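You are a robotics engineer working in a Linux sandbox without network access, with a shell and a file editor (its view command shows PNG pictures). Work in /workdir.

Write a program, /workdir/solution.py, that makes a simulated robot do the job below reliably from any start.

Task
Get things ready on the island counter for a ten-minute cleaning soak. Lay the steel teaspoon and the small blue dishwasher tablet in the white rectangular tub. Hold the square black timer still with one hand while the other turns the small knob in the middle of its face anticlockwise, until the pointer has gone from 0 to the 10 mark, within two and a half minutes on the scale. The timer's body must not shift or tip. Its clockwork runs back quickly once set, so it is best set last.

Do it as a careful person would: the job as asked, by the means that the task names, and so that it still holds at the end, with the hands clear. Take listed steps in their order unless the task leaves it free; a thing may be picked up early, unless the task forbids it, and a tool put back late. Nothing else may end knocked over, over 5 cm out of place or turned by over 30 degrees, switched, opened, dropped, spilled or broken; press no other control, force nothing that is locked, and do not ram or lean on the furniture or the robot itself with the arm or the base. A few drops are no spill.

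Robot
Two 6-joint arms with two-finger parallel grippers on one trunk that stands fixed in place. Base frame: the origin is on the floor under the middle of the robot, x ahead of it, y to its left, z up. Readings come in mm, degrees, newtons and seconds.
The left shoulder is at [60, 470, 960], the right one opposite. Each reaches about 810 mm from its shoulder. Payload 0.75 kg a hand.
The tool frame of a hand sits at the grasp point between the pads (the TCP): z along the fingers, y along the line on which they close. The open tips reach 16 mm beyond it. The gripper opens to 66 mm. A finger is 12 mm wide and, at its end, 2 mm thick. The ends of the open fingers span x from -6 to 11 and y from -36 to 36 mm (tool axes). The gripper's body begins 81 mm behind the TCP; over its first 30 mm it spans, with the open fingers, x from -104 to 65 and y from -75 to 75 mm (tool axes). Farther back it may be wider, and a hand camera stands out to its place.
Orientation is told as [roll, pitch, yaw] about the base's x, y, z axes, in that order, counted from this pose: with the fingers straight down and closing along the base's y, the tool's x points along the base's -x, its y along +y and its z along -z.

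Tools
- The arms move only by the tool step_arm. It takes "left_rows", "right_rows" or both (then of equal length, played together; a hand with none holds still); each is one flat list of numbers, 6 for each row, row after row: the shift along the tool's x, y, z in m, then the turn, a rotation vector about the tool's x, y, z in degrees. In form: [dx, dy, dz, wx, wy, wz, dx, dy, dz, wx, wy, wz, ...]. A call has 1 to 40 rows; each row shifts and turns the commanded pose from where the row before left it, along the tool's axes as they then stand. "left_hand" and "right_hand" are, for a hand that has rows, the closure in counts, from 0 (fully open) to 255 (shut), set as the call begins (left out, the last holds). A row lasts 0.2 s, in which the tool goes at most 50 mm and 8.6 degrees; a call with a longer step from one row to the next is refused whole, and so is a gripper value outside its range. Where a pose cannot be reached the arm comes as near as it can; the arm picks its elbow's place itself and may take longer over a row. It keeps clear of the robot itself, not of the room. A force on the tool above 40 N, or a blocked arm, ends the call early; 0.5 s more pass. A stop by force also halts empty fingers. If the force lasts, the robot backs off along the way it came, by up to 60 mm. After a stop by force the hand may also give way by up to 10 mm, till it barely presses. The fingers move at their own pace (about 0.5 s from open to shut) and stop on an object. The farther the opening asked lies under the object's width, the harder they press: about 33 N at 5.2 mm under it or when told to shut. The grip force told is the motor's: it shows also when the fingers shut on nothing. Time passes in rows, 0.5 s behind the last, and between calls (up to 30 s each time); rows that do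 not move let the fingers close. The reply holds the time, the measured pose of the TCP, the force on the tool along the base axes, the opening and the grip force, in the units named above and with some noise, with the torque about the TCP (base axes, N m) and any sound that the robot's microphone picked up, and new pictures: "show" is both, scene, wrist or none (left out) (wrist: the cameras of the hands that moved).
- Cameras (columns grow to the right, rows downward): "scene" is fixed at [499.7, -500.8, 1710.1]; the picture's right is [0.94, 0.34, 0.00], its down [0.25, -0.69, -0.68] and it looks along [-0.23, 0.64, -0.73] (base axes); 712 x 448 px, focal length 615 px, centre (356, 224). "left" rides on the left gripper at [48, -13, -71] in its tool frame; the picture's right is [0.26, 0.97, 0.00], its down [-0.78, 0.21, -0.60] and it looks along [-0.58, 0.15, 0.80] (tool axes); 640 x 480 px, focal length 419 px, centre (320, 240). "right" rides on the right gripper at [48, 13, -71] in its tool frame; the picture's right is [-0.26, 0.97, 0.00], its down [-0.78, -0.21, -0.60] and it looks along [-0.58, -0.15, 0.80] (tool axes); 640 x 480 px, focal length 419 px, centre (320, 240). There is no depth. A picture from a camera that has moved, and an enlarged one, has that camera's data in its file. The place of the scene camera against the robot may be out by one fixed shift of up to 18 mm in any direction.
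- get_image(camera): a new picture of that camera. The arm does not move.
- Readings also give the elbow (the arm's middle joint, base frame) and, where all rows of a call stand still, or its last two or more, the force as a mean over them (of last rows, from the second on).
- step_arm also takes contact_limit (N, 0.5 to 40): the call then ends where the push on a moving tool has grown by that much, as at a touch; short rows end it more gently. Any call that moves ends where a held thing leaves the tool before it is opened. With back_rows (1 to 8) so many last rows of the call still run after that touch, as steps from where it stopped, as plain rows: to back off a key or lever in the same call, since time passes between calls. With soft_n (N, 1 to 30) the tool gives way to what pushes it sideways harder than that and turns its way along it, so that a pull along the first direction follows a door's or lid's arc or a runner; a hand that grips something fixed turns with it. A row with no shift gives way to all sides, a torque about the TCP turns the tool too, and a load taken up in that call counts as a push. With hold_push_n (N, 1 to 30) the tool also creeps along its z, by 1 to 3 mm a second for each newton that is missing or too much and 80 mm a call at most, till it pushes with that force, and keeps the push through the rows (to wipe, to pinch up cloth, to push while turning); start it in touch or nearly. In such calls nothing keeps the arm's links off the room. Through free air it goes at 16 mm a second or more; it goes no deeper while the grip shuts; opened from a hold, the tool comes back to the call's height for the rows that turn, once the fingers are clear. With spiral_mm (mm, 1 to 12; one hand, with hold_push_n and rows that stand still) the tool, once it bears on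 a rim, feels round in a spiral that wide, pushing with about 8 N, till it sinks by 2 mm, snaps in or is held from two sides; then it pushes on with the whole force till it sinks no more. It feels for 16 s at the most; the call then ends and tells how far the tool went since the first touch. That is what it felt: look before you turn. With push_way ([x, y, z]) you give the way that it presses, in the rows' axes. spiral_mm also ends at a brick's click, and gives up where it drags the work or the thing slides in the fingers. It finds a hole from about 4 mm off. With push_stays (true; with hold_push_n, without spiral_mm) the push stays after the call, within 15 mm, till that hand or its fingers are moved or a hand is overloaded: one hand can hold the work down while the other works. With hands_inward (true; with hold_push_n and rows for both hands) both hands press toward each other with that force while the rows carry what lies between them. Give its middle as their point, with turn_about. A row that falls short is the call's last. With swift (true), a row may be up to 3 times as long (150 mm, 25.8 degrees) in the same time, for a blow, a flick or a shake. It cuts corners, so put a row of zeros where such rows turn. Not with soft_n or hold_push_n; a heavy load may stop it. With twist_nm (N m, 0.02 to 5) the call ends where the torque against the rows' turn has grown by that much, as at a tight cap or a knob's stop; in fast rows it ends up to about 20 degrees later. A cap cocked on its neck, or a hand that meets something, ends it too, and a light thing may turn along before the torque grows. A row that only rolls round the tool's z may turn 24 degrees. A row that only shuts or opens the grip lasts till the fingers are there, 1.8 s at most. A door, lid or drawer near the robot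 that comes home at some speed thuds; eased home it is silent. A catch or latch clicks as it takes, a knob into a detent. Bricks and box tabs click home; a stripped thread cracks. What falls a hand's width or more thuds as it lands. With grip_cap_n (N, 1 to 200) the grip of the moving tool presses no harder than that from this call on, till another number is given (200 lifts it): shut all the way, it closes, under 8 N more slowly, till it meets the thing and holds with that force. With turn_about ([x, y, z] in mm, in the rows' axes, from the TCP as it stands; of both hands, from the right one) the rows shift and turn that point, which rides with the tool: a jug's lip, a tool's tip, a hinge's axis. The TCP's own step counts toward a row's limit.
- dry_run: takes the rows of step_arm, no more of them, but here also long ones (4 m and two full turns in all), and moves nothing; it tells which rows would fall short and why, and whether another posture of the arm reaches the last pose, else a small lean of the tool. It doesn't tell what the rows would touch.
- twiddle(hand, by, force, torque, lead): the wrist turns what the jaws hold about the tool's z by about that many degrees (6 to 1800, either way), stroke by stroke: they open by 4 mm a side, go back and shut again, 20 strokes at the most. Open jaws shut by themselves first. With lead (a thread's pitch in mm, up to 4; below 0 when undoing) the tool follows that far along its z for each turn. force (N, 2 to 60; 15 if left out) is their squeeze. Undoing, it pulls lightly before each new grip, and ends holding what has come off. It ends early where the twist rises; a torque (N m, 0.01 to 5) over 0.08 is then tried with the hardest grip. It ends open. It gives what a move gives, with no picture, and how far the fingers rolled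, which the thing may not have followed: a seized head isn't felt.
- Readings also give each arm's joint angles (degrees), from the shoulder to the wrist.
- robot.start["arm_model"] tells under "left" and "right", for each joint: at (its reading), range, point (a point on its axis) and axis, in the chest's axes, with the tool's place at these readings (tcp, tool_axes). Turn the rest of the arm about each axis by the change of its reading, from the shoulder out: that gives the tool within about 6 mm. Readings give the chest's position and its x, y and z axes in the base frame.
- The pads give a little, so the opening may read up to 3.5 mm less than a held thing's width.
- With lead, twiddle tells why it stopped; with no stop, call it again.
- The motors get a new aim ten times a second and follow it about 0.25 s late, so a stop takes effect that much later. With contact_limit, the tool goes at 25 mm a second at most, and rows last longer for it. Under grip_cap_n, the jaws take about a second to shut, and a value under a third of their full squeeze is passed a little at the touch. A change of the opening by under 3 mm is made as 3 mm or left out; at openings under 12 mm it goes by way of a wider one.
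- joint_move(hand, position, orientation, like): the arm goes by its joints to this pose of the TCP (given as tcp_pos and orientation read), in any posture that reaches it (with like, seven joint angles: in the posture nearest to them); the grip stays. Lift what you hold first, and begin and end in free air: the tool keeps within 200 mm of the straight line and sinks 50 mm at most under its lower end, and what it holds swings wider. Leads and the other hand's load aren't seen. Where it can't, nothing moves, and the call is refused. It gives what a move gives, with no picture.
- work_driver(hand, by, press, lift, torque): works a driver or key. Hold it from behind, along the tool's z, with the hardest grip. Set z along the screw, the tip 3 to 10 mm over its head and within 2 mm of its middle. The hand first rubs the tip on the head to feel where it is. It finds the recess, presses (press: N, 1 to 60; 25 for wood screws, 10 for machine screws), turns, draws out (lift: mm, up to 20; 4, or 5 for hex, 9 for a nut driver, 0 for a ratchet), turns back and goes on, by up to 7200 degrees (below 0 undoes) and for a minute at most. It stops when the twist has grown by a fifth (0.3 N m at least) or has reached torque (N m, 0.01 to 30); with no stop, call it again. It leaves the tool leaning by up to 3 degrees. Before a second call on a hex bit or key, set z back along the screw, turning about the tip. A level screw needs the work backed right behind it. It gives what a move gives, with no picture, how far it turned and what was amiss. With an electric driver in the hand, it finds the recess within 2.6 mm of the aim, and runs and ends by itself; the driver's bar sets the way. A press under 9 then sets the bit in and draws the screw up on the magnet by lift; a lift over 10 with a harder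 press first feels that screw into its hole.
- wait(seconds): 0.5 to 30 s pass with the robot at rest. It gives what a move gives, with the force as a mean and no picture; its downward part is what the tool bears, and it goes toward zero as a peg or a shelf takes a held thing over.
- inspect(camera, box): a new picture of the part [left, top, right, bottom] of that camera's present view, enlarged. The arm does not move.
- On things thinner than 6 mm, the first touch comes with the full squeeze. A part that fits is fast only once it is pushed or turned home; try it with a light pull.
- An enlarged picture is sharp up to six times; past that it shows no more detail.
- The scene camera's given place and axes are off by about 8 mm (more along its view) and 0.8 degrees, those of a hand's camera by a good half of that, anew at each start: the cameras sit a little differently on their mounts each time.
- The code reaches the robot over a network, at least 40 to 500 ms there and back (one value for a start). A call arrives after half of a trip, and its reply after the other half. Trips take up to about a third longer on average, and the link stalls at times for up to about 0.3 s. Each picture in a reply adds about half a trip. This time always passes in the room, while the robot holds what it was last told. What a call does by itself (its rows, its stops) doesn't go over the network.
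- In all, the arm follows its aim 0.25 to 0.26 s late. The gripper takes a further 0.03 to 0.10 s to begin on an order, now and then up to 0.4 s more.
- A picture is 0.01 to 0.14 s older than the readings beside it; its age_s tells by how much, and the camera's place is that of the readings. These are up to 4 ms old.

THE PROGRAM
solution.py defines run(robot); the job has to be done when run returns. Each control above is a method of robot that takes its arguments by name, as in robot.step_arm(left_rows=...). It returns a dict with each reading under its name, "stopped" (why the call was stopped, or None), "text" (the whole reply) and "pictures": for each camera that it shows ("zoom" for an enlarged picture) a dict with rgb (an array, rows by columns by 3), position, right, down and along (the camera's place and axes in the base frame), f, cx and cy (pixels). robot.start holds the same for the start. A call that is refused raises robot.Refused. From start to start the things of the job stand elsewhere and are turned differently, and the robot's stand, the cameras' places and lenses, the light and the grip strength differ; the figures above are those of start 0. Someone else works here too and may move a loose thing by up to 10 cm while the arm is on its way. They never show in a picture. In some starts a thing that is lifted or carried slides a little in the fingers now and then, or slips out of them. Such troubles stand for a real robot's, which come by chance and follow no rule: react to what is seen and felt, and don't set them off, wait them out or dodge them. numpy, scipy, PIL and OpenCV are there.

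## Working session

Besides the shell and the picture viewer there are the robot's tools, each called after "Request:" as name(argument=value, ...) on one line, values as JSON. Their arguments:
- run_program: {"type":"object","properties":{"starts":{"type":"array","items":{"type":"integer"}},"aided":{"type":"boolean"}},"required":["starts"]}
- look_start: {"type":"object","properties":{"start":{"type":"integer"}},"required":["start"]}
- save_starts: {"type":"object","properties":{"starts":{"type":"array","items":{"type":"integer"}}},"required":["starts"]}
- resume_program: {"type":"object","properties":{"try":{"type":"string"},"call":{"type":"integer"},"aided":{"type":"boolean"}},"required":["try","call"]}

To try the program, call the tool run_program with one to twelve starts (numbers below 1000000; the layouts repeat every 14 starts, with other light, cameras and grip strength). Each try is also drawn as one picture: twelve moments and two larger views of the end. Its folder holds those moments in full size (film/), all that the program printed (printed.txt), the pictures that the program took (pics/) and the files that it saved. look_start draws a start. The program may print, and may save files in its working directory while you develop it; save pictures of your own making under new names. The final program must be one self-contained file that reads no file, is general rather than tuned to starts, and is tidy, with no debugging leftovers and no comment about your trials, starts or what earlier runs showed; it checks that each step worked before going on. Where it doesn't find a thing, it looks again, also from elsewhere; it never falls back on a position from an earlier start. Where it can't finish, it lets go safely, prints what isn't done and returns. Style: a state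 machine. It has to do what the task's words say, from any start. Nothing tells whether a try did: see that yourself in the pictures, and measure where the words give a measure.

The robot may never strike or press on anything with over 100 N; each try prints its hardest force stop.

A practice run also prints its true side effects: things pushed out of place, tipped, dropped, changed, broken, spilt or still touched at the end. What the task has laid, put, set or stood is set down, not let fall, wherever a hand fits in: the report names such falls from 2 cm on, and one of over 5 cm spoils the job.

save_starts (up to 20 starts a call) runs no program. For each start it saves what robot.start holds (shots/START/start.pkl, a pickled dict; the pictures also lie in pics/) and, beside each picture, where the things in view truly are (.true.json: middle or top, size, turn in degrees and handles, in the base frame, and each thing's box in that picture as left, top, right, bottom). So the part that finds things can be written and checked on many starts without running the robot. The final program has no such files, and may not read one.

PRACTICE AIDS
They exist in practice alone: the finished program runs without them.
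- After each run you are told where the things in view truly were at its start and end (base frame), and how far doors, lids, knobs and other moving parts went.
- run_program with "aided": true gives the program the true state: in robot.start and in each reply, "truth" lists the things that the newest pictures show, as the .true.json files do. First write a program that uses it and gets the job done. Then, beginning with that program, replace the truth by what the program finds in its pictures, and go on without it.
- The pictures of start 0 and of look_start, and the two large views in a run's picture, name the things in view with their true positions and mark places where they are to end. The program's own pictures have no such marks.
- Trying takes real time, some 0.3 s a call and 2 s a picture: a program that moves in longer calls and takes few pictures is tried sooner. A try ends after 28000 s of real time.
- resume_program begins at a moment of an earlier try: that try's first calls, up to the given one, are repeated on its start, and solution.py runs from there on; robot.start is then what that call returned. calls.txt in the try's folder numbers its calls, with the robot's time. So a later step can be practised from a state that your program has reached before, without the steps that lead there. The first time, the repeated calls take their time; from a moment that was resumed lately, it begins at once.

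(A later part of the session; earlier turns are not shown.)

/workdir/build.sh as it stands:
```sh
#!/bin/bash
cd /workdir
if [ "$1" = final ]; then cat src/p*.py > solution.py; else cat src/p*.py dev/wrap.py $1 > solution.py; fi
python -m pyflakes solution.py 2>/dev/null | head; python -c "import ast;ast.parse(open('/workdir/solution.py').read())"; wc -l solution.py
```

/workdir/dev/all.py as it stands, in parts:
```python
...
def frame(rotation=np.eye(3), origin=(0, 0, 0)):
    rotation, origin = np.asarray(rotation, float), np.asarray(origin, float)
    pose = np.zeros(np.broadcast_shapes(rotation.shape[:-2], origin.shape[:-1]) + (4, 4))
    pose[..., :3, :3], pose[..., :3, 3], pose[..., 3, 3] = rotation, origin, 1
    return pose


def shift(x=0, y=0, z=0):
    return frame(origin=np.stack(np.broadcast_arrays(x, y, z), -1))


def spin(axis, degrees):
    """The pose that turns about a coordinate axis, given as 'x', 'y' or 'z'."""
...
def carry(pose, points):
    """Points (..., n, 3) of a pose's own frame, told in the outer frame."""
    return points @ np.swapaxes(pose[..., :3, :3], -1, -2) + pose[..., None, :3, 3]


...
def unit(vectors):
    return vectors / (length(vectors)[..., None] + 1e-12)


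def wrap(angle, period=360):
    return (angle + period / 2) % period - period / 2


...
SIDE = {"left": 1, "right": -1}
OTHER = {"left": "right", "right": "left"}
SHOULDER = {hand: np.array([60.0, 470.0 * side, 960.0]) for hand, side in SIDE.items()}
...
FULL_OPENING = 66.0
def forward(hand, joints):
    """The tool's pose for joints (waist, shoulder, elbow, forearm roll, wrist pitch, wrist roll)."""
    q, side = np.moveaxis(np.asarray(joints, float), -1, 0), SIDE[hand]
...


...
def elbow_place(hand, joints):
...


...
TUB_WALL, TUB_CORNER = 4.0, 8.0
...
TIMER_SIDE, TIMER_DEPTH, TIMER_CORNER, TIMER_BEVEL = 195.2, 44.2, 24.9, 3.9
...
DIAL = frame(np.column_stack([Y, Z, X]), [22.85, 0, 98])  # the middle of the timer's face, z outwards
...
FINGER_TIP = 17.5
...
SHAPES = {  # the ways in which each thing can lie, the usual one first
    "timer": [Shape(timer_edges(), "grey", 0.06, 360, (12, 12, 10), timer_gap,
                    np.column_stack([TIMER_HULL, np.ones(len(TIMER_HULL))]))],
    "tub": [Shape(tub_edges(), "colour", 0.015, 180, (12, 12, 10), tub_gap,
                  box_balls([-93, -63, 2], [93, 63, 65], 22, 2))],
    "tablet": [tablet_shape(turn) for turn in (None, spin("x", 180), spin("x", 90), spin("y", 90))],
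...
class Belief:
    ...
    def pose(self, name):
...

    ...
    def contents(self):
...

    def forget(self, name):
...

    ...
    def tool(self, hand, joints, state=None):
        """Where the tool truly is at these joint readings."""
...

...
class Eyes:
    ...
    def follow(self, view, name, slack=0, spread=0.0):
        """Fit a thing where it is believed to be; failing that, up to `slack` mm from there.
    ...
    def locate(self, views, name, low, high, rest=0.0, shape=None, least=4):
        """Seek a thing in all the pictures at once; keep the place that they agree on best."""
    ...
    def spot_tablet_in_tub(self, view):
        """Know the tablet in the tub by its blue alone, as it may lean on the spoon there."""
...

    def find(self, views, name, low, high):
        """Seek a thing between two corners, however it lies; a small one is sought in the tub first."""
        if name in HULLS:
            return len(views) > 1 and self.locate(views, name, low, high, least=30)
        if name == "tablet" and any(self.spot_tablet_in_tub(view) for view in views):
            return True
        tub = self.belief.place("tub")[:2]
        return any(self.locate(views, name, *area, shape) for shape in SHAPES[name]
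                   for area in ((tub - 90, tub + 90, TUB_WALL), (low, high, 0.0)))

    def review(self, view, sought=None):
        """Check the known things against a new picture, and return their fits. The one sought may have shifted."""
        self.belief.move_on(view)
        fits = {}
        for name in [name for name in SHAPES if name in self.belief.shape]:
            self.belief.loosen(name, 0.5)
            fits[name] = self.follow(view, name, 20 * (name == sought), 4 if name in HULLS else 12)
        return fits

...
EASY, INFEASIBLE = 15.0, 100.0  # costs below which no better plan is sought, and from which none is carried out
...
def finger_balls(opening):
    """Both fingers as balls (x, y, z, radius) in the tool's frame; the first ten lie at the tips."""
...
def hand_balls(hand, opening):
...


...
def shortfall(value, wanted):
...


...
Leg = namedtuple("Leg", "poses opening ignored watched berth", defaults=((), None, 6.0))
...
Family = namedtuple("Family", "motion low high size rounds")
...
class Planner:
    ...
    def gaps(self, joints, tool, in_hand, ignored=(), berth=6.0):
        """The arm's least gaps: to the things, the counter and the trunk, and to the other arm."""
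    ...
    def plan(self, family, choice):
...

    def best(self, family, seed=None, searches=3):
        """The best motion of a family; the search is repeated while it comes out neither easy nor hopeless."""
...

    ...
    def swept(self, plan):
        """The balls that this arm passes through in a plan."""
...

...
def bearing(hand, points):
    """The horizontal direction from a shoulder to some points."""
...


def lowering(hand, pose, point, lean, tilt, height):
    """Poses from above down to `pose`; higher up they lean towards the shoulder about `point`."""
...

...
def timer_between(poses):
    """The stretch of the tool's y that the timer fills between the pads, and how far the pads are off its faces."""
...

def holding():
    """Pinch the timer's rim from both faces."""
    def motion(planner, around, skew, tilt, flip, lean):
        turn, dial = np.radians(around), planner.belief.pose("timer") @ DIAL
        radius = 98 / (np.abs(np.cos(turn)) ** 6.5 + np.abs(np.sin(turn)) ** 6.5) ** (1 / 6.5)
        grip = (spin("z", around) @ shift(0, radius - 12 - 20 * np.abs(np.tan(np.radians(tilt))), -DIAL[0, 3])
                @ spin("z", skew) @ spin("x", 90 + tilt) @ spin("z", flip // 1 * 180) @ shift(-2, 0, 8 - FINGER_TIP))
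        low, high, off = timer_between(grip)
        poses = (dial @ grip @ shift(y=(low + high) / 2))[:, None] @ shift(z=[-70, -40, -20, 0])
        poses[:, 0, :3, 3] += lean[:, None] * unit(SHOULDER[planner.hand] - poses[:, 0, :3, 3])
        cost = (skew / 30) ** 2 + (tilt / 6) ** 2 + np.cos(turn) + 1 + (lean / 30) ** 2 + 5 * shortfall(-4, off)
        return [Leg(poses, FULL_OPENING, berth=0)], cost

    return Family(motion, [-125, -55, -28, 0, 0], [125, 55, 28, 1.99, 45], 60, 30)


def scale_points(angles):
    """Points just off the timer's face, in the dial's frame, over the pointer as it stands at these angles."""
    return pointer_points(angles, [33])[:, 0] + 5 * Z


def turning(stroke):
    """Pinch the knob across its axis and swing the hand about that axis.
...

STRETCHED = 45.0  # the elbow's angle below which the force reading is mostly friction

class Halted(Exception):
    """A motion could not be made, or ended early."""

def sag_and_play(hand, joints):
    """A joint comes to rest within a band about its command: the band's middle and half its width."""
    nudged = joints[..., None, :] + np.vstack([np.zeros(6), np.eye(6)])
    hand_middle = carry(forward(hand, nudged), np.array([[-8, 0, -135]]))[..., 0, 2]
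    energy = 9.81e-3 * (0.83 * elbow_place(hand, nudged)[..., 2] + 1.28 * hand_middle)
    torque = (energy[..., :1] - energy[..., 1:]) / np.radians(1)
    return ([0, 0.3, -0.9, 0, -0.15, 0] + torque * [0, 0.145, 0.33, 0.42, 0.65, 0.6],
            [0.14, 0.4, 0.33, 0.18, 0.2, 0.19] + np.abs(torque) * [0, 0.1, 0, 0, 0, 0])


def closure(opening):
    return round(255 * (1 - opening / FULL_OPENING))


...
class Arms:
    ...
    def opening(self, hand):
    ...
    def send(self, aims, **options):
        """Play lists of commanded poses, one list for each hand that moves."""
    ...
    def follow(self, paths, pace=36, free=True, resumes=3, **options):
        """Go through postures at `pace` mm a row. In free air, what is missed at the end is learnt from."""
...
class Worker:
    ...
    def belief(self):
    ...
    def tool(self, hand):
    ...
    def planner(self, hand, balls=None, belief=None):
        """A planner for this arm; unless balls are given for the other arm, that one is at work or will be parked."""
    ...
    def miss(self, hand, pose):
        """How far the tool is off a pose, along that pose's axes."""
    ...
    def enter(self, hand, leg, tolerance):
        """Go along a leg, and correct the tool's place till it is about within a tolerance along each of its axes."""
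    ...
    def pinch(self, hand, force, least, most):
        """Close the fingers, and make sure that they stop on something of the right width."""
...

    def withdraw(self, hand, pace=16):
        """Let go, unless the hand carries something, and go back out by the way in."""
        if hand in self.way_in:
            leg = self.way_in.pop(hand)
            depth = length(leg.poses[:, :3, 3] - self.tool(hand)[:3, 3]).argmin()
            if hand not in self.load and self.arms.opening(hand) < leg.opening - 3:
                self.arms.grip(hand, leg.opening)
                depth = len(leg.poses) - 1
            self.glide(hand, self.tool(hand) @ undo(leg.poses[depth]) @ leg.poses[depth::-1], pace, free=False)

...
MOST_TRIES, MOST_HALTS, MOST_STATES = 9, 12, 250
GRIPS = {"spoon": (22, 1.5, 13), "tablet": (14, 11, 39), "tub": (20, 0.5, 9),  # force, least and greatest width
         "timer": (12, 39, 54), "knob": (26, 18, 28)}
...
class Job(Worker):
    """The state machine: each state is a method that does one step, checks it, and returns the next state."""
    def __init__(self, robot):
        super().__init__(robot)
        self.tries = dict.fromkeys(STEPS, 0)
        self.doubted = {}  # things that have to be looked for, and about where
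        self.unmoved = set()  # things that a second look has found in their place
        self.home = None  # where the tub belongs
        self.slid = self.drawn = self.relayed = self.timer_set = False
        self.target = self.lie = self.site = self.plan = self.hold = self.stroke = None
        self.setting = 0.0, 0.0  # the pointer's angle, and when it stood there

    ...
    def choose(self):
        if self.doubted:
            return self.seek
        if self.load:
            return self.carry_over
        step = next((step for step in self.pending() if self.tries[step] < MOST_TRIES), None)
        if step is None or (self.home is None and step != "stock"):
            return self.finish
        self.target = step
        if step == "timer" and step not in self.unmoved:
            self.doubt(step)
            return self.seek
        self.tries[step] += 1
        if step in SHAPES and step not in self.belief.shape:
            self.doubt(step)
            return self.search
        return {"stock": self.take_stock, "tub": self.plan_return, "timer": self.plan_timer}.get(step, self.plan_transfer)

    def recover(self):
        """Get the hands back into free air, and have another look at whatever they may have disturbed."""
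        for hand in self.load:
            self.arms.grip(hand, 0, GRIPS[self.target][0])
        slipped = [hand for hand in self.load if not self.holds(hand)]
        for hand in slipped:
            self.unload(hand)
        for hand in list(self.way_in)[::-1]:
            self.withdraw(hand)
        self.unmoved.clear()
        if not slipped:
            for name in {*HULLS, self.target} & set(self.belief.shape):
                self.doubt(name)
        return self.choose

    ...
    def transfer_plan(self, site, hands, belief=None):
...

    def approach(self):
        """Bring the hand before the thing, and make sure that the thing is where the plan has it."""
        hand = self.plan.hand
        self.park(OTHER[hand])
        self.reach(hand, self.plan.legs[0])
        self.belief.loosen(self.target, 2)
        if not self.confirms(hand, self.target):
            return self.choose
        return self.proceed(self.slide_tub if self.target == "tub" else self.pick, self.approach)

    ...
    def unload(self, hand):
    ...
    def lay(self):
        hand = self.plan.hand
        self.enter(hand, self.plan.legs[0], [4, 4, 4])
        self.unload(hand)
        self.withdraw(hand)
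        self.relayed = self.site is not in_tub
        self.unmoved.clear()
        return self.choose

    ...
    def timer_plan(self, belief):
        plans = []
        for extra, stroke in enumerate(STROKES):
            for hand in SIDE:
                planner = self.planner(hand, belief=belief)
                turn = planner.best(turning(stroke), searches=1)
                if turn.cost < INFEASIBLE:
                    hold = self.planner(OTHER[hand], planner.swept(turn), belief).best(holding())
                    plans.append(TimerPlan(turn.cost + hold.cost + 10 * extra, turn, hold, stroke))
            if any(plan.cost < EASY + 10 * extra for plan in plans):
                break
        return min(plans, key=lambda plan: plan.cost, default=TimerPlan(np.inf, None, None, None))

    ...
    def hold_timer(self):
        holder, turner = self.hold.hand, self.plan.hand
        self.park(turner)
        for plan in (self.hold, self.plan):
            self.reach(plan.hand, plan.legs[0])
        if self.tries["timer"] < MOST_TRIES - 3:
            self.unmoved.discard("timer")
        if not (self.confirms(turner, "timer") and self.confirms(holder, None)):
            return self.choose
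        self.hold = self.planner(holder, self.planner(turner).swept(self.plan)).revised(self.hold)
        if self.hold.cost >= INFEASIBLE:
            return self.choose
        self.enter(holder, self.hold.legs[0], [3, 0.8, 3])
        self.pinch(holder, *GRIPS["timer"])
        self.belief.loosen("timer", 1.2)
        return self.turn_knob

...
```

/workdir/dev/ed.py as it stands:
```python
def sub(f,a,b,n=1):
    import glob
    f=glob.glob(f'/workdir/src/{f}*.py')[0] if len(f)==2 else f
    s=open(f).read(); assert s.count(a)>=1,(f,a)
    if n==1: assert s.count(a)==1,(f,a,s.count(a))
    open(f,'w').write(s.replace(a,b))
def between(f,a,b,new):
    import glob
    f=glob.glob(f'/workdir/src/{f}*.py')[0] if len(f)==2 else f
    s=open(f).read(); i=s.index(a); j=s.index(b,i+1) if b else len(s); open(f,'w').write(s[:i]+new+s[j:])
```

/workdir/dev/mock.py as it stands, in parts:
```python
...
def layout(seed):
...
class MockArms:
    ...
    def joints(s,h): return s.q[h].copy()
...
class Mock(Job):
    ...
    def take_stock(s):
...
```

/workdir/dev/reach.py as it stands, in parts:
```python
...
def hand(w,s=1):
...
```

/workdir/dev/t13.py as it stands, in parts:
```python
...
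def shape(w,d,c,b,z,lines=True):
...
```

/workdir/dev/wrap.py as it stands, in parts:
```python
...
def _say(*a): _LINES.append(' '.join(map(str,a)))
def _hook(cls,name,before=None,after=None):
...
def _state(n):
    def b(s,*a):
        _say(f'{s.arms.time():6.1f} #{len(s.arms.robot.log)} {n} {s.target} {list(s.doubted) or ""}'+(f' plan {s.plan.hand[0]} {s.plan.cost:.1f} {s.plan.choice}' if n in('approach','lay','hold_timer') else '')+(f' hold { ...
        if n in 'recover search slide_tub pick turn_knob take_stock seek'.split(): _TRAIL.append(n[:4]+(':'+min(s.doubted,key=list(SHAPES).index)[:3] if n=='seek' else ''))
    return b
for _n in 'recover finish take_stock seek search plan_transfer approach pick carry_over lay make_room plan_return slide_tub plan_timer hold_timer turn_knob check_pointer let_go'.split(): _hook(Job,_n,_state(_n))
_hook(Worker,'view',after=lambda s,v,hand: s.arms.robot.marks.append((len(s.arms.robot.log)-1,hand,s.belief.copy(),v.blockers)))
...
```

```bash
cd /workdir/dev && export OMP_NUM_THREADS=1 OPENBLAS_NUM_THREADS=1 && tail -2 /tmp/mock1.txt && cat > t14.py <<'EOF'
from mock import *
def desc(P,p):
    o=f'{p.hand[0]} {p.cost:.1f} {p.choice}'
    for leg in p.legs:
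        q=P.belief.joints(p.hand,leg.poses); room,apart=P.gaps(q,leg.poses,hand_balls(p.hand,leg.opening),leg.ignored,leg.berth)
        o+=f' |q {q[-1].round()} el {q[:,2].min():.0f} gap {room.min():.1f} {apart.min():.0f}'
    return o
for seed in map(int,sys.argv[1:]):
    t,c=layout(seed); j=Mock(t,c); j.take_stock(); j.belief.forget('spoon'); j.belief.forget('tablet'); print(seed,t['timer'],t['tub'])
    for h in SIDE:
        P=j.planner(h); print('  turn',desc(P,P.best(turning(42),searches=1))); print('  hold',desc(P,P.best(holding())))
EOF
python t14.py 39 49 51 8 73
```

```text
72 cpu 10 pick:spo:l1 pick:tab:l5 timer:l3+2/72 OK | 
51 cpu 707 slide2 pick:spo:r5R pick:spo:l4 pick:tab:l10 slide2 ROOM ROOM ROOM Not done: setting the timer to ten minutes | tim [ 607 -220  158] tub [615  35 -48] spo [ 442 -179   24] tab [ 422  -95 -130]
39 [ 455.3 -162.2  -73.3] [ 675.7  122.5 -127.2]
  turn l 4023.2 [-36. -78. -10.] |q [ 75.  69. -90. -77. 106. -10.] el -102 gap -22.9 40
  hold l 723.3 [ 67.8  19.3 -28.    2.    0. ] |q [ 79.  67.  -1. -83.  69.  78.] el -1 gap 2.6 40
  turn r 1.9 [-13.3  -0.    9.2] |q [  6.  32.  85.  85. 100. -35.] el 77 gap 6.5 40
  hold r 1.7 [62.5 -6.3  0.1  1.1  0. ] |q [ 58. -15. 115. -51.  44.  68.] el 115 gap 9.4 40
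49 [ 451.5 -182.9  -57.7] [602.6  34.1 173.7]
  turn l 4947.5 [-117.8  -78.   -10. ] |q [  57.   59. -135.    8.  122.    2.] el -145 gap -16.4 34
  hold l 1529.8 [-95.4  30.9 -28.    0.    3.6] |q [ 39.  66. -36.  66.  84. -86.] el -36 gap 1.4 40
  turn r 2.4 [24.7 -8.5  8.9] |q [  5.  42.  72.  87. 112. -68.] el 58 gap 5.8 40
  hold r 1.6 [59.3 -5.   0.2  1.1  2.7] |q [ 40. -24. 121. -13.  30.  16.] el 121 gap 9.4 40
51 [ 606.7 -219.7  158.1] [614.8  34.7 -47.7]
  turn l 1263.5 [104.8  25.1  -0.1] |q [ 58.  64. -10. -31.  40.  71.] el -28 gap 3.1 40
  hold l 1292.9 [54.4 34.5 28.   1.4  1.5] |q [ 37.  67. -29.  78.  49. -73.] el -29 gap 4.0 40
  turn r 1.9 [117.8   0.   -0. ] |q [ 50.  29.  90. -99.  74.  71.] el 87 gap 6.5 40
  hold r 1.7 [-88.4   6.8  -0.    0.7   0. ] |q [  -3.   22.   94.   91.   69. -115.] el 94 gap 9.4 40
8 [ 535.3 -111.   -88.3] [663. 137.   8.]
  turn l 2888.4 [142.5  78.    7.1] |q [ 69.  67. -49. -73.  87. 163.] el -64 gap -18.8 40
  hold l 6.9 [101.1  -7.9 -11.    2.    0. ] |q [ 71.  58.  42. -98.  63. 101.] el 42 gap 7.4 40
  turn r 1.8 [71.2  0.   0.8] |q [  10.   34.   80.   94.   82. -117.] el 79 gap 6.5 40
  hold r 1.7 [70.4 -5.9  0.   1.5  0. ] |q [ 60.  10.  94. -69.  56.  90.] el 94 gap 9.4 40
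73 [ 475.4 -103.   -61.4] [ 656.7   79.9 -169.8]
  turn l 3918.7 [-35.9 -78.  -10. ] |q [ 70.  69. -86. -78. 113.  -8.] el -98 gap -22.8 40
  hold l 753.2 [ 67.5  19.2 -28.    1.7   2.9] |q [ 77.  67.  -2. -85.  79.  79.] el -2 gap 2.6 40
  turn r 2.3 [-23.5  -5.8   9.5] |q [ 13.  44.  62.  87. 100. -14.] el 49 gap 6.0 40
  hold r 1.7 [61.4 -6.6  0.1  1.4  0.7] |q [ 52.  -9. 108. -36.  34.  45.] el 108 gap 9.4 40
```

```bash
cd /workdir/dev && export OMP_NUM_THREADS=1 OPENBLAS_NUM_THREADS=1 && python - <<'EOF'
from ed import *
between('p5','def holding():','def scale_points(','''def rim_pinch(planner, around, skew, tilt, flip, lean):
    """Pinch the timer's rim from both faces."""
    turn, dial = np.radians(around), planner.belief.pose("timer") @ DIAL
    radius = 98 / (np.abs(np.cos(turn)) ** 6.5 + np.abs(np.sin(turn)) ** 6.5) ** (1 / 6.5)
    grip = (spin("z", around) @ shift(0, radius - 12 - 20 * np.abs(np.tan(np.radians(tilt))), -DIAL[0, 3])
            @ spin("z", skew) @ spin("x", 90 + tilt) @ spin("z", flip // 1 * 180) @ shift(-2, 0, 8 - FINGER_TIP))
    low, high, off = timer_between(grip)
    poses = (dial @ grip @ shift(y=(low + high) / 2))[:, None] @ shift(z=[-70, -40, -20, 0])
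    poses[:, 0, :3, 3] += lean[:, None] * unit(SHOULDER[planner.hand] - poses[:, 0, :3, 3])
    cost = (skew / 30) ** 2 + (tilt / 6) ** 2 + np.cos(turn) + 1 + (lean / 30) ** 2 + 5 * shortfall(-4, off)
    return [Leg(poses, FULL_OPENING, berth=0)], cost


def top_press(planner, along, heading, slope, roll, lean):
    """Bring the fingertips just over the timer's top, to bear on it. This reaches farther than a pinch."""
    top = carry(planner.belief.pose("timer"), np.column_stack([0 * along, along, TIMER_SIDE + 0 * along]))
    turn = spin("z", bearing(planner.hand, top) + heading) @ spin("y", 90 + slope) @ spin("z", roll)
    tips = carry(turn, finger_balls(12)[:10, :3])
    touch = frame(origin=top - np.column_stack([tips[..., :2].mean(1), tips[..., 2].min(1)])) @ turn
    poses = lowering(planner.hand, shift(z=HOVER) @ touch, top, lean, 0 * lean, 50)
    cost = 40 + (along / 40) ** 2 + (heading / 40) ** 2 + ((90 - slope) / 30) ** 2 + 5 * np.sin(np.radians(roll)) ** 2
    return [Leg(poses, 12, berth=0)], cost


HOVER = 7.0
RIM_PINCH = Family(rim_pinch, [-125, -55, -28, 0, 0], [125, 55, 28, 1.99, 45], 60, 30)
TOP_PRESS = Family(top_press, [-62, -60, 20, -200, 0], [62, 60, 90, 200, 1], 60, 30)


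''')
between('p6','def sag_and_play(','def closure(','''def torques(hand, joints, loads):
    """The joints' torques (N m) under downward loads, given as (newtons, point of the tool or None for the elbow)."""
    nudged, energy = joints[..., None, :] + np.vstack([np.zeros(6), np.eye(6)]), 0
    for newtons, point in loads:
        place = elbow_place(hand, nudged) if point is None else (forward(hand, nudged) @ [*point, 1])
        energy = energy + newtons * place[..., 2] / 1000
    return (energy[..., :1] - energy[..., 1:]) / np.radians(1)


def sag_and_play(hand, joints):
    """A joint comes to rest within a band about its command: the band's middle and half its width."""
    torque = torques(hand, joints, [(8.14, None), (12.56, (-8, 0, -135))])
    return ([0, 0.3, -0.9, 0, -0.15, 0] + torque * SOFTNESS,
            [0.14, 0.4, 0.33, 0.18, 0.2, 0.19] + np.abs(torque) * [0, 0.1, 0, 0, 0, 0])


''')
sub('p6','''STRETCHED = 45.0''','''SOFTNESS = np.array([0, 0.145, 0.33, 0.42, 0.65, 0.6])  # how far the joints give, in degrees for each N m
STRETCHED = 45.0''')
sub('p7','''    def withdraw(''','''    def bear_down(self, hand, touch, force):
        """Aim the soft joints beyond a pose of touch so that they press straight down, and check that they do."""
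        joints = self.belief.joints(hand, touch)
        beyond = joints + SOFTNESS * torques(hand, joints, [(force, (0, 0, FINGER_TIP))])
        self.arms.follow({hand: np.array([joints, beyond])}, 5, free=False)
        if self.miss(hand, touch).max() > 7:
            raise Halted(f"the {hand} hand has missed its hold")

    def withdraw(''')
sub('p8','''                    hold = self.planner(OTHER[hand], planner.swept(turn), belief).best(holding())
''','''                    holder = self.planner(OTHER[hand], planner.swept(turn), belief)
                    hold = holder.best(RIM_PINCH)
                    hold = hold if hold.cost < INFEASIBLE else holder.best(TOP_PRESS)
''')
sub('p8','''        self.enter(holder, self.hold.legs[0], [3, 0.8, 3])
        self.pinch(holder, *GRIPS["timer"])
''','''        leg = self.hold.legs[0]
        if self.hold.family is RIM_PINCH:
            self.enter(holder, leg, [3, 0.8, 3])
            self.pinch(holder, *GRIPS["timer"])
        else:
            self.enter(holder, leg, [3, 3, 3])
            self.bear_down(holder, shift(z=-HOVER) @ leg.poses[-1], 7)
''')
sub('/workdir/dev/t14.py',"print('  hold',desc(P,P.best(holding())))","print('  hold',desc(P,P.best(RIM_PINCH))); print('  press',desc(P,P.best(TOP_PRESS)))")
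EOF
python t14.py 39 49 51 8 73 | grep -v "hold r\|turn l\|press r"
cat > press.py <<'EOF'

# ---- dev only: force the press
RIM_PINCH=Family(lambda p,*c:(rim_pinch(p,*c)[0],1000+0*c[0]),*RIM_PINCH[1:])
_hook(Worker,'bear_down',before=lambda s,hand,touch,f: _say('     before',(s.tool(hand)-touch)[:3,3]),after=lambda s,o,hand,touch,f: _say('     bore',(s.tool(hand)-touch)[:3,3],s.arms.reading[hand+'_ft_force']))
_hook(Job,'let_go',before=lambda s: _say('     holder',(s.tool(s.hold.hand)-s.hold.legs[0].poses[-1])[:3,3]+HOVER*Z,s.arms.reading[s.hold.hand+'_ft_force']))
Job.pending=lambda s: ['stock'] if s.home is None else ['timer']*(not s.timer_set)
EOF
cd .. && ./build.sh dev/press.py
```

```text
39 [ 455.3 -162.2  -73.3] [ 675.7  122.5 -127.2]
  hold l 723.3 [ 67.8  19.3 -28.    2.    0. ] |q [ 79.  67.  -1. -83.  69.  78.] el -1 gap 2.6 40
  press l 54.8 [-62.   -0.   20.   -0.    0.8] |q [63. 40. 33.  0. 36. -0.] el 33 gap 6.2 40
  turn r 1.9 [20.8  0.   8.6] |q [  6.  32.  85.  85. 100. -69.] el 77 gap 6.5 40
49 [ 451.5 -182.9  -57.7] [602.6  34.1 173.7]
  hold l 1529.8 [-95.4  30.9 -28.    0.    3.6] |q [ 39.  66. -36.  66.  84. -86.] el -36 gap 1.4 40
  press l 521.2 [ 16.1  -1.4  20.  189.6   0.7] |q [ 57.  53.   6.   3.  46. 168.] el 6 gap 5.1 40
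  turn r 2.4 [-51.3  -8.5  10.2] |q [  5.  38.  71.  79. 107.   9.] el 61 gap 5.8 40
51 [ 606.7 -219.7  158.1] [614.8  34.7 -47.7]
  hold l 1292.9 [54.4 34.5 28.   1.4  1.5] |q [ 37.  67. -29.  78.  49. -73.] el -29 gap 4.0 40
  press l 1280.8 [ -62.     0.6   20.  -191.2    1. ] |q [  48.   56.  -27.   -1.   43. -168.] el -27 gap 5.7 40
  turn r 1.9 [131.4   0.    0.2] |q [ 50.  29.  90. -99.  74.  58.] el 87 gap 6.5 40
8 [ 535.3 -111.   -88.3] [663. 137.   8.]
  hold l 6.9 [101.1  -7.9 -11.    2.    0. ] |q [ 71.  58.  42. -98.  63. 101.] el 42 gap 7.4 40
  press l 49.7 [-59.2  -0.   20.   -0.    0.8] |q [54. 34. 44.  0. 31. -0.] el 44 gap 6.2 40
  turn r 1.8 [68.4 -0.   0.6] |q [  10.   34.   80.   94.   82. -114.] el 79 gap 6.5 40
73 [ 475.4 -103.   -61.4] [ 656.7   79.9 -169.8]
  hold l 753.2 [ 67.5  19.2 -28.    1.7   2.9] |q [ 77.  67.  -2. -85.  79.  79.] el -2 gap 2.6 40
  press l 46.9 [-4.5  0.  20.8 -0.   0.7] |q [54. 32. 48. -0. 31.  0.] el 48 gap 6.2 40
  turn r 2.3 [-20.7  -5.8   9.6] |q [ 13.  44.  62.  87. 100. -17.] el 49 gap 6.0 40
2055 solution.py
```

```bash
cd /workdir/dev && python - <<'EOF'
from ed import *
sub('p5','Family(top_press, [-62, -60, 20, -200, 0]','Family(top_press, [-62, -60, 8, -200, 0]')
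EOF
cd .. && ./build.sh dev/press.py
```

```text
2055 solution.py
```

Request:
run_program(starts=[8,12,4,2,11,7])

```text
start 8: the program ran to its end; ended at 142 s after 42 calls; force stops 0; side effects: none; picture: runs/021_start8/film.png
truly, at the start (base frame, mm): teaspoon middle [376.0, 9.0, 956.0], turned -57.0 degrees; white spoon tub top [663.0, 137.0, 954.0], turned 8.0 degrees; dishwasher tablet middle [372.0, 138.0, 958.0], turned 31.0 degrees; visual timer middle [535.0, -103.0, 1048.0], turned 2.0 degrees; timer dial middle [536.0, -147.0, 1048.0], turned to 0.0 degrees (shut 0.0, open 330.0)
truly, at the end (base frame, mm): teaspoon middle [376.0, 9.0, 956.0], turned -57.0 degrees; white spoon tub top [663.0, 137.0, 954.0], turned 8.0 degrees; dishwasher tablet middle [372.0, 138.0, 958.0], turned 31.0 degrees; visual timer middle [535.0, -103.0, 1048.0], turned 1.0 degrees; timer dial middle [536.0, -148.0, 1048.0], turned to 59.0 degrees (shut 0.0, open 330.0); spoon tub middle [663.0, 137.0, 984.0], turned 8.0 degrees
truly, parts that move: timer dial turns from 0 (shut) to 330 (open) degrees: 0 at the start, 0 to 67.8 on the way, 59 at the end
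The spoon and the tablet are in the tub, and the timer is set.
take seek:tim turn cpu 31 calls 43

start 12: the program ran to its end; ended at 147 s after 41 calls; force stops 0; side effects: none; picture: runs/021_start12/film.png
truly, at the start (base frame, mm): teaspoon middle [420.0, 78.0, 956.0], turned 56.0 degrees; dishwasher tablet middle [416.0, -78.0, 958.0], turned -29.0 degrees; visual timer middle [600.0, -92.0, 1048.0], turned -37.0 degrees; timer dial middle [573.0, -128.0, 1048.0], turned to 0.0 degrees (shut 0.0, open 330.0)
truly, at the end (base frame, mm): teaspoon middle [420.0, 78.0, 956.0], turned 56.0 degrees; dishwasher tablet middle [416.0, -78.0, 958.0], turned -29.0 degrees; visual timer middle [600.0, -92.0, 1048.0], turned -37.0 degrees; timer dial middle [573.0, -127.0, 1048.0], turned to 58.6 degrees (shut 0.0, open 330.0); spoon tub middle [599.0, 145.0, 984.0], turned 172.0 degrees
truly, parts that move: timer dial turns from 0 (shut) to 330 (open) degrees: 0 at the start, 0 to 68.6 on the way, 58.6 at the end
The spoon and the tablet are in the tub, and the timer is set.
take seek:tim turn cpu 32 calls 42

start 4: the program ran to its end; ended at 157 s after 40 calls; force stops 0; side effects: none; picture: runs/021_start4/film.png
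truly, at the start (base frame, mm): teaspoon middle [380.0, 180.0, 955.0], turned 0.0 degrees; white spoon tub top [658.0, 195.0, 954.0], turned 163.0 degrees; dishwasher tablet middle [396.0, 237.0, 958.0], turned -3.0 degrees; visual timer middle [403.0, 36.0, 1048.0], turned 47.0 degrees; timer dial middle [435.0, 5.0, 1048.0], turned to 0.0 degrees (shut 0.0, open 330.0); spoon tub middle [658.0, 195.0, 984.0], turned 163.0 degrees
truly, at the end (base frame, mm): teaspoon middle [380.0, 180.0, 955.0], turned 0.0 degrees; white spoon tub top [658.0, 195.0, 954.0], turned 163.0 degrees; dishwasher tablet middle [396.0, 237.0, 958.0], turned -3.0 degrees; visual timer middle [401.0, 36.0, 1048.0], turned 47.0 degrees; timer dial middle [434.0, 5.0, 1048.0], turned to 59.3 degrees (shut 0.0, open 330.0); spoon tub middle [658.0, 195.0, 984.0], turned 163.0 degrees
truly, parts that move: timer dial turns from 0 (shut) to 330 (open) degrees: 0 at the start, 0 to 68.7 on the way, 59.3 at the end
The spoon and the tablet are in the tub, and the timer is set.
take seek:tim turn cpu 62 calls 41

start 2: the program ran to its end; ended at 127 s after 39 calls; force stops 0; side effects: none; picture: runs/021_start2/film.png
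truly, at the start (base frame, mm): teaspoon middle [410.0, 192.0, 956.0], turned -93.0 degrees; white spoon tub top [609.0, 200.0, 954.0], turned 98.0 degrees; dishwasher tablet middle [369.0, 71.0, 958.0], turned 2.0 degrees; visual timer middle [510.0, 3.0, 1048.0], turned -5.0 degrees; timer dial middle [506.0, -41.0, 1048.0], turned to 0.0 degrees (shut 0.0, open 330.0); spoon tub middle [609.0, 200.0, 984.0], turned 98.0 degrees
truly, at the end (base frame, mm): teaspoon middle [410.0, 192.0, 956.0], turned -93.0 degrees; white spoon tub top [609.0, 200.0, 954.0], turned 98.0 degrees; dishwasher tablet middle [369.0, 71.0, 958.0], turned 2.0 degrees; visual timer middle [511.0, 3.0, 1048.0], turned -5.0 degrees; timer dial middle [507.0, -41.0, 1048.0], turned to 60.1 degrees (shut 0.0, open 330.0); spoon tub middle [609.0, 200.0, 984.0], turned 98.0 degrees
truly, parts that move: timer dial turns from 0 (shut) to 330 (open) degrees: 0 at the start, 0 to 68.8 on the way, 60.1 at the end
The spoon and the tablet are in the tub, and the timer is set.
take seek:tim turn cpu 31 calls 40

start 11: the program ran to its end; ended at 137 s after 42 calls; force stops 0; side effects: none; picture: runs/021_start11/film.png
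truly, at the start (base frame, mm): teaspoon middle [492.0, 294.0, 956.0], turned -27.0 degrees; white spoon tub top [686.0, 257.0, 954.0], turned -173.0 degrees; dishwasher tablet middle [542.0, 181.0, 958.0], turned -128.0 degrees; visual timer middle [472.0, 69.0, 1048.0], turned -7.0 degrees; timer dial middle [467.0, 25.0, 1048.0], turned to 0.0 degrees (shut 0.0, open 330.0); spoon tub middle [686.0, 257.0, 984.0], turned -173.0 degrees
truly, at the end (base frame, mm): teaspoon middle [492.0, 294.0, 956.0], turned -27.0 degrees; white spoon tub top [686.0, 257.0, 954.0], turned -173.0 degrees; dishwasher tablet middle [542.0, 181.0, 958.0], turned -128.0 degrees; visual timer middle [471.0, 69.0, 1048.0], turned -8.0 degrees; timer dial middle [466.0, 25.0, 1048.0], turned to 59.1 degrees (shut 0.0, open 330.0); spoon tub middle [686.0, 257.0, 984.0], turned -173.0 degrees
truly, parts that move: timer dial turns from 0 (shut) to 330 (open) degrees: 0 at the start, 0 to 68.2 on the way, 59.1 at the end
The spoon and the tablet are in the tub, and the timer is set.
take seek:tim turn cpu 32 calls 43

start 7: the program ran to its end; ended at 157 s after 44 calls; force stops 0; side effects: none; picture: runs/021_start7/film.png
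truly, at the start (base frame, mm): teaspoon middle [382.0, -83.0, 955.0], turned -2.0 degrees; dishwasher tablet middle [379.0, -22.0, 958.0], turned -151.0 degrees; visual timer middle [494.0, -211.0, 1048.0], turned -130.0 degrees; timer dial middle [461.0, -182.0, 1048.0], turned to 0.0 degrees (shut 0.0, open 330.0); spoon tub middle [514.0, 46.0, 984.0], turned -5.0 degrees
truly, at the end (base frame, mm): teaspoon middle [382.0, -83.0, 955.0], turned -2.0 degrees; dishwasher tablet middle [379.0, -22.0, 958.0], turned -151.0 degrees; visual timer middle [493.0, -212.0, 1048.0], turned -130.0 degrees; timer dial middle [460.0, -183.0, 1048.0], turned to 59.0 degrees (shut 0.0, open 330.0); spoon tub middle [514.0, 46.0, 984.0], turned -5.0 degrees; muffin cup middle [460.0, 4.0, 801.0], turned -180.0 degrees; muffin cup middle [560.0, 3.0, 801.0], turned -180.0 degrees; island baking cupboard top drawer middle [660.0, -7.0, 811.0], slid to 0.0 (shut 0.0, open 225.0); muffin cup middle [659.0, 3.0, 801.0], turned -180.0 degrees
truly, parts that move: timer dial turns from 0 (shut) to 330 (open) degrees: 0 at the start, 0 to 67.7 on the way, 59 at the end; island baking cupboard top drawer slides from 0 (shut) to 225 (open) mm: 0 at the start, 0 to 0 on the way, 0 at the end
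The spoon and the tablet are in the tub, and the timer is set.
take seek:tim turn cpu 45 calls 45
```

```bash
cd /workdir && for d in runs/021_*; do echo $d; grep -h "hold_timer\|before\|bore\|holder\|pointer " $d/trace.txt | cut -c1-170; done
```

```text
runs/021_start11
  75.0 #25 hold_timer timer  plan r 2.2 [26.4  0.2  6. ] hold 43.1 [-11.    0.3  52.   -0.    1. ] 72
     before [-0.  -1.2  6.4]
     bore [-0.1 -0.1  2. ] [16.6, -14.4, 20.0]
     pointer -0.1
 132.2 #40 check_pointer timer 
     pointer 62.3
     holder [-1.6  1.   1.8] [6.9, -6.0, 10.6]
     pointer 59.7
runs/021_start12
  84.6 #26 hold_timer timer  plan r 2.7 [-2.3 -0.  11.1] hold 50.1 [-62.    0.1  18.3   0.    0.9] 72
     before [-0.9 -1.3  6. ]
     bore [-0.3  1.4  2.2] [8.4, -9.6, 11.1]
     pointer -0.2
 142.3 #39 check_pointer timer 
     pointer 62.4
     holder [-1.   2.1  2.3] [2.2, -3.3, 7.0]
     pointer 58.3
runs/021_start2
  74.0 #25 hold_timer timer  plan r 2.0 [37.   0.1  6. ] hold 44.7 [-15.6  -0.4  37.3  -0.    0.8] 72
     before [ 0.2 -0.  10.2]
     bore [-2.1  1.8  1.3] [-2.1, 3.2, 2.1]
     pointer -0.2
 123.0 #37 check_pointer timer 
     pointer 63.5
     holder [-2.3  2.5  0.4] [-0.1, 0.1, 6.0]
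     pointer 60.4
runs/021_start4
 100.5 #26 hold_timer timer  plan r 5.6 [-64.  -54.2  19.2] hold 42.8 [ 2.   0.  55.6 -0.   1. ] 72
     before [ 1.  -0.3  4.9]
     bore [-0.5  1.8  1.5] [4.0, -4.8, 8.7]
     pointer 0.9
 152.8 #38 check_pointer timer 
     pointer 63.3
     holder [-2.9  2.7  1.5] [2.5, -0.9, 7.3]
     pointer 61.4
runs/021_start7
  85.3 #26 hold_timer timer  plan l 2.7 [23.7  0.   0.4] hold 42.1 [ 7.8  0.1 66.6  0.   1. ] 72
     before [1.2 1.  6.5]
     bore [0.7 0.5 2.1] [17.4, 11.0, 19.7]
     pointer 1.6
 152.8 #42 check_pointer timer 
     pointer 63.0
     holder [-0.5 -0.4  1.8] [4.0, 3.4, 8.0]
     pointer 60.2
runs/021_start8
  81.5 #26 hold_timer timer  plan r 2.0 [42.7  0.   5.1] hold 49.7 [-49.7  -0.6  17.3   0.    0.7] 72
     before [1.9 0.1 4.4]
     bore [-0.3  0.2  3. ] [11.4, -15.7, 13.3]
     pointer -0.1
 137.5 #40 check_pointer timer 
     pointer 62.7
     holder [-0.7  1.   2.6] [4.4, -6.5, 7.5]
     pointer 59.3
```

View /workdir/runs/021_start8/film.png

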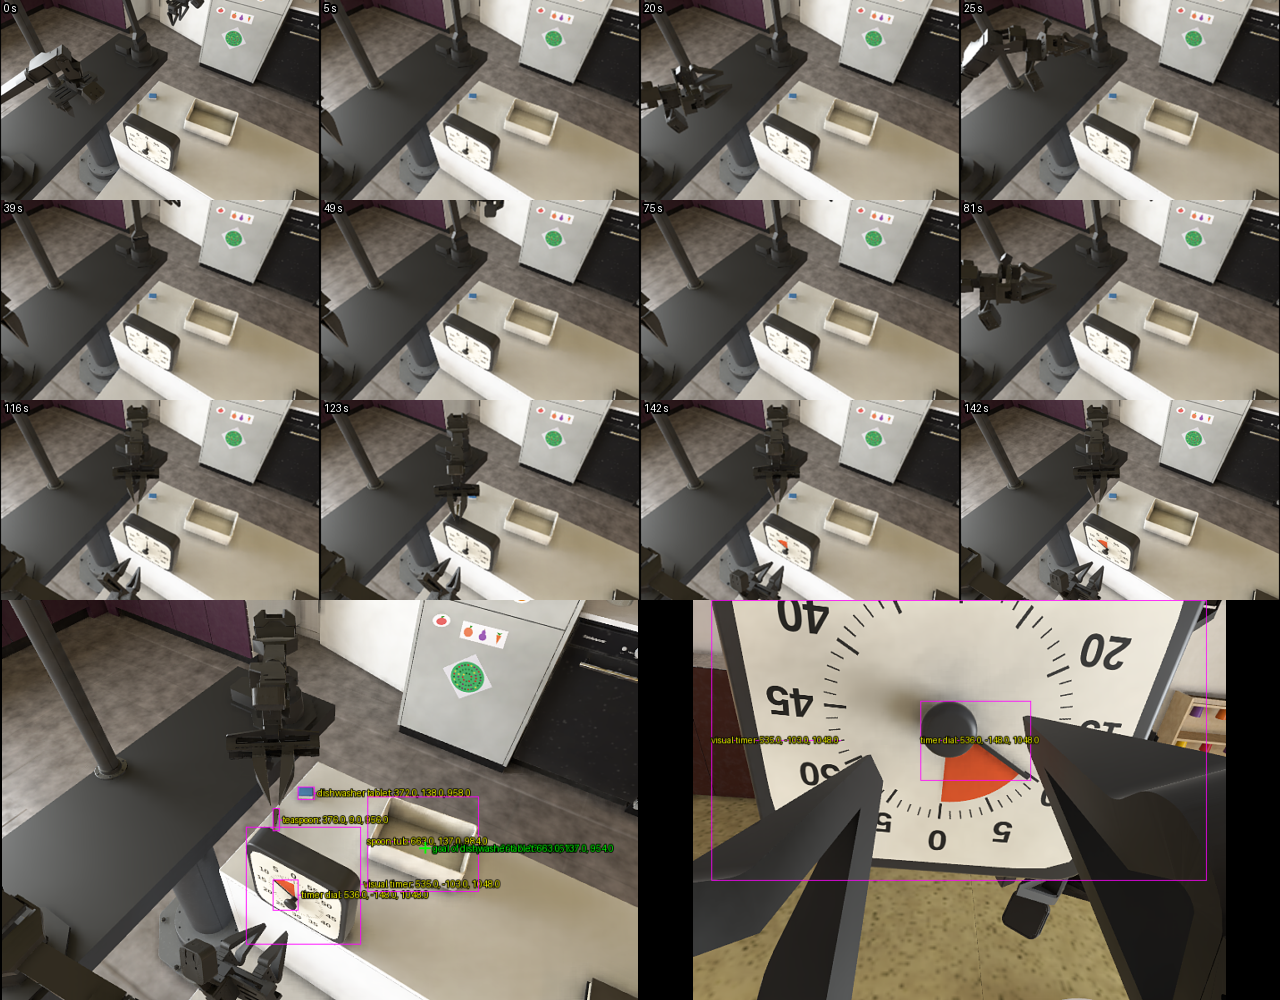

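```bash
cd /workdir/dev && export OMP_NUM_THREADS=1 OPENBLAS_NUM_THREADS=1 && cat > t15.py <<'EOF'
from mock import *
def cell(a):
    x,y,f=a
    j=Mock(dict(timer=np.array([x,y,f],float),tub=np.array([700,400,0.])),np.array([[1,0,1000],[0,1,500],[-1,0,-280],[0,-1,300.]])); j.take_stock()
    p=j.timer_plan(j.belief)
    if p.turn is None: return '  noturn  '
    return f'{p.turn.hand[0]}{p.stroke}{"p" if p.hold.family is TOP_PRESS else " "}{min(p.cost,999):4.0f}  '
F=range(-180,180,30)
print('          ',*[f'{f:6d}    ' for f in F],sep='')
with Pool(2) as p:
    for x in (390,470,550,620):
        for y in (-180,-100,0):
            print(f'{x} {y:5d} ',*p.map(cell,[(x,y,f) for f in F],1),sep='',flush=True)
EOF
nohup python t15.py > /tmp/map.txt 2>&1 & sleep 570; cat /tmp/map.txt
```

```text
            -180      -150      -120       -90       -60       -30         0        30        60        90       120       150    
390  -180 r72    4  r72    5  r72    4  r72   18  r72p  50  r72   11  r42   33  l32   48  l72    7  l72    4  l72    5  l72    4  
390  -100 r72    4  r72    4  r72    5  r72    4  r72p  47  r72    6  r32   40  l42   26  l72    4  l72    4  l72    6  r72    3  
390     0 l72    4  r72    4  r72    5  r72    4  r72   13  r42   16  r24   74  l42   17  l72   13  l72    4  l72    5  l72    4  
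470  -180 r72    4  r72    5  r72    4  r72   24  r72p  63  r42   66    noturn    noturn  l32   36  l72    4  l72    6  l72    4  
470  -100 r72    4  r72    4  r72    4  r72    4  r72p  49  r42   27    noturn  l24   57  l72   13  l72    4  l72    6  l72    4  
470     0 l72    4  r72    4  r72    5  r72    4  r72   14  r42   27    noturn  l42   33  l72   13  l72    4  l72    5  l72    4  
550  -180 r72    8  r72    6  r72    4  r72  100  r72p 684  r32p 598    noturn    noturn    noturn  l42   26  l72    8  l72    9  
550  -100 r72    4  r72    5  r72    4  r72    6  r72p  62  r32p 111    noturn    noturn  l24   49  l72    4  l72    4  l72    4  
550     0 l72    4  r72    4  r72    4  r72    4  r42   34    noturn    noturn    noturn  l42   34  l72    4  l72    4  l72    4  
```

```bash
cd /workdir/dev && export OMP_NUM_THREADS=1 OPENBLAS_NUM_THREADS=1 && tail -3 /tmp/map.txt; python - <<'EOF'
from ed import *
between('p4','        if name == "tablet" and any(self.spot','    def review(','''        tub = self.belief.place("tub")[:2]
        return (any(self.locate(views, name, *area, shape) for shape in SHAPES[name]
                    for area in ((tub - 90, tub + 90, TUB_WALL), (low, high, 0.0)))
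                or (name == "tablet" and any(self.spot_tablet_in_tub(view) for view in views)))

''')
sub('p8','''        if self.load:
            return self.carry_over
''','''        if self.load:
            return self.carry_over
        if self.dropped and self.target in self.belief.contents() and self.tries[self.target] < MOST_TRIES - 3:
            return self.plan_retake
        self.dropped = False
''')
sub('p8','self.slid = self.drawn = self.relayed = self.timer_set = False','self.slid = self.drawn = self.relayed = self.dropped = self.timer_set = False')
sub('p8','''        for hand in slipped:
            self.unload(hand)
''','''        for hand in slipped:
            self.dropped = True
            self.unload(hand)
''')
sub('p8','''    def approach(self):''','''    def plan_retake(self):
        """A thing that has dropped into the tub is taken up again and laid down, if the hand fits in."""
        self.tries[self.target] += 2
        self.lie, self.site = self.belief.shape[self.target], in_tub
        self.plan = self.transfer_plan(in_tub, [self.plan.hand])
        return self.approach if self.plan.cost < INFEASIBLE else self.choose

    def approach(self):''')
sub('p8','''        self.relayed = self.site is not in_tub
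''','''        self.relayed, self.dropped = self.site is not in_tub, False
''')
sub('/workdir/dev/wrap.py','plan_transfer approach','plan_transfer plan_retake approach')
sub('/workdir/dev/wrap.py',"'recover search slide_tub","'recover plan_retake search slide_tub")
EOF
cat > drops.py <<'EOF'

# ---- dev only: faked slips over the tub
_D=['spoon','tablet']
def _drop(s):
    if s.site is in_tub and s.target in _D:
        _D.remove(s.target); hand=s.plan.hand; _TRAIL.append(f'<drop {s.target}>'); _say('FAULT drop'); a=s.arms
        a.send({hand:[a.command[hand]]},**{f'{hand}_hand':closure(a.opening(hand)+14)}); raise Halted('fake slip')
_hook(Job,'lay',_drop)
EOF
cd .. && ./build.sh dev/drops.py
```

```text
550  -180 r72    8  r72    6  r72    4  r72  100  r72p 684  r32p 598    noturn    noturn    noturn  l42   26  l72    8  l72    9  
550  -100 r72    4  r72    5  r72    4  r72    6  r72p  62  r32p 111    noturn    noturn  l24   49  l72    4  l72    4  l72    4  
550     0 l72    4  r72    4  r72    4  r72    4  r42   34    noturn    noturn    noturn  l42   34  l72    4  l72    4  l72    4  
2067 solution.py
```

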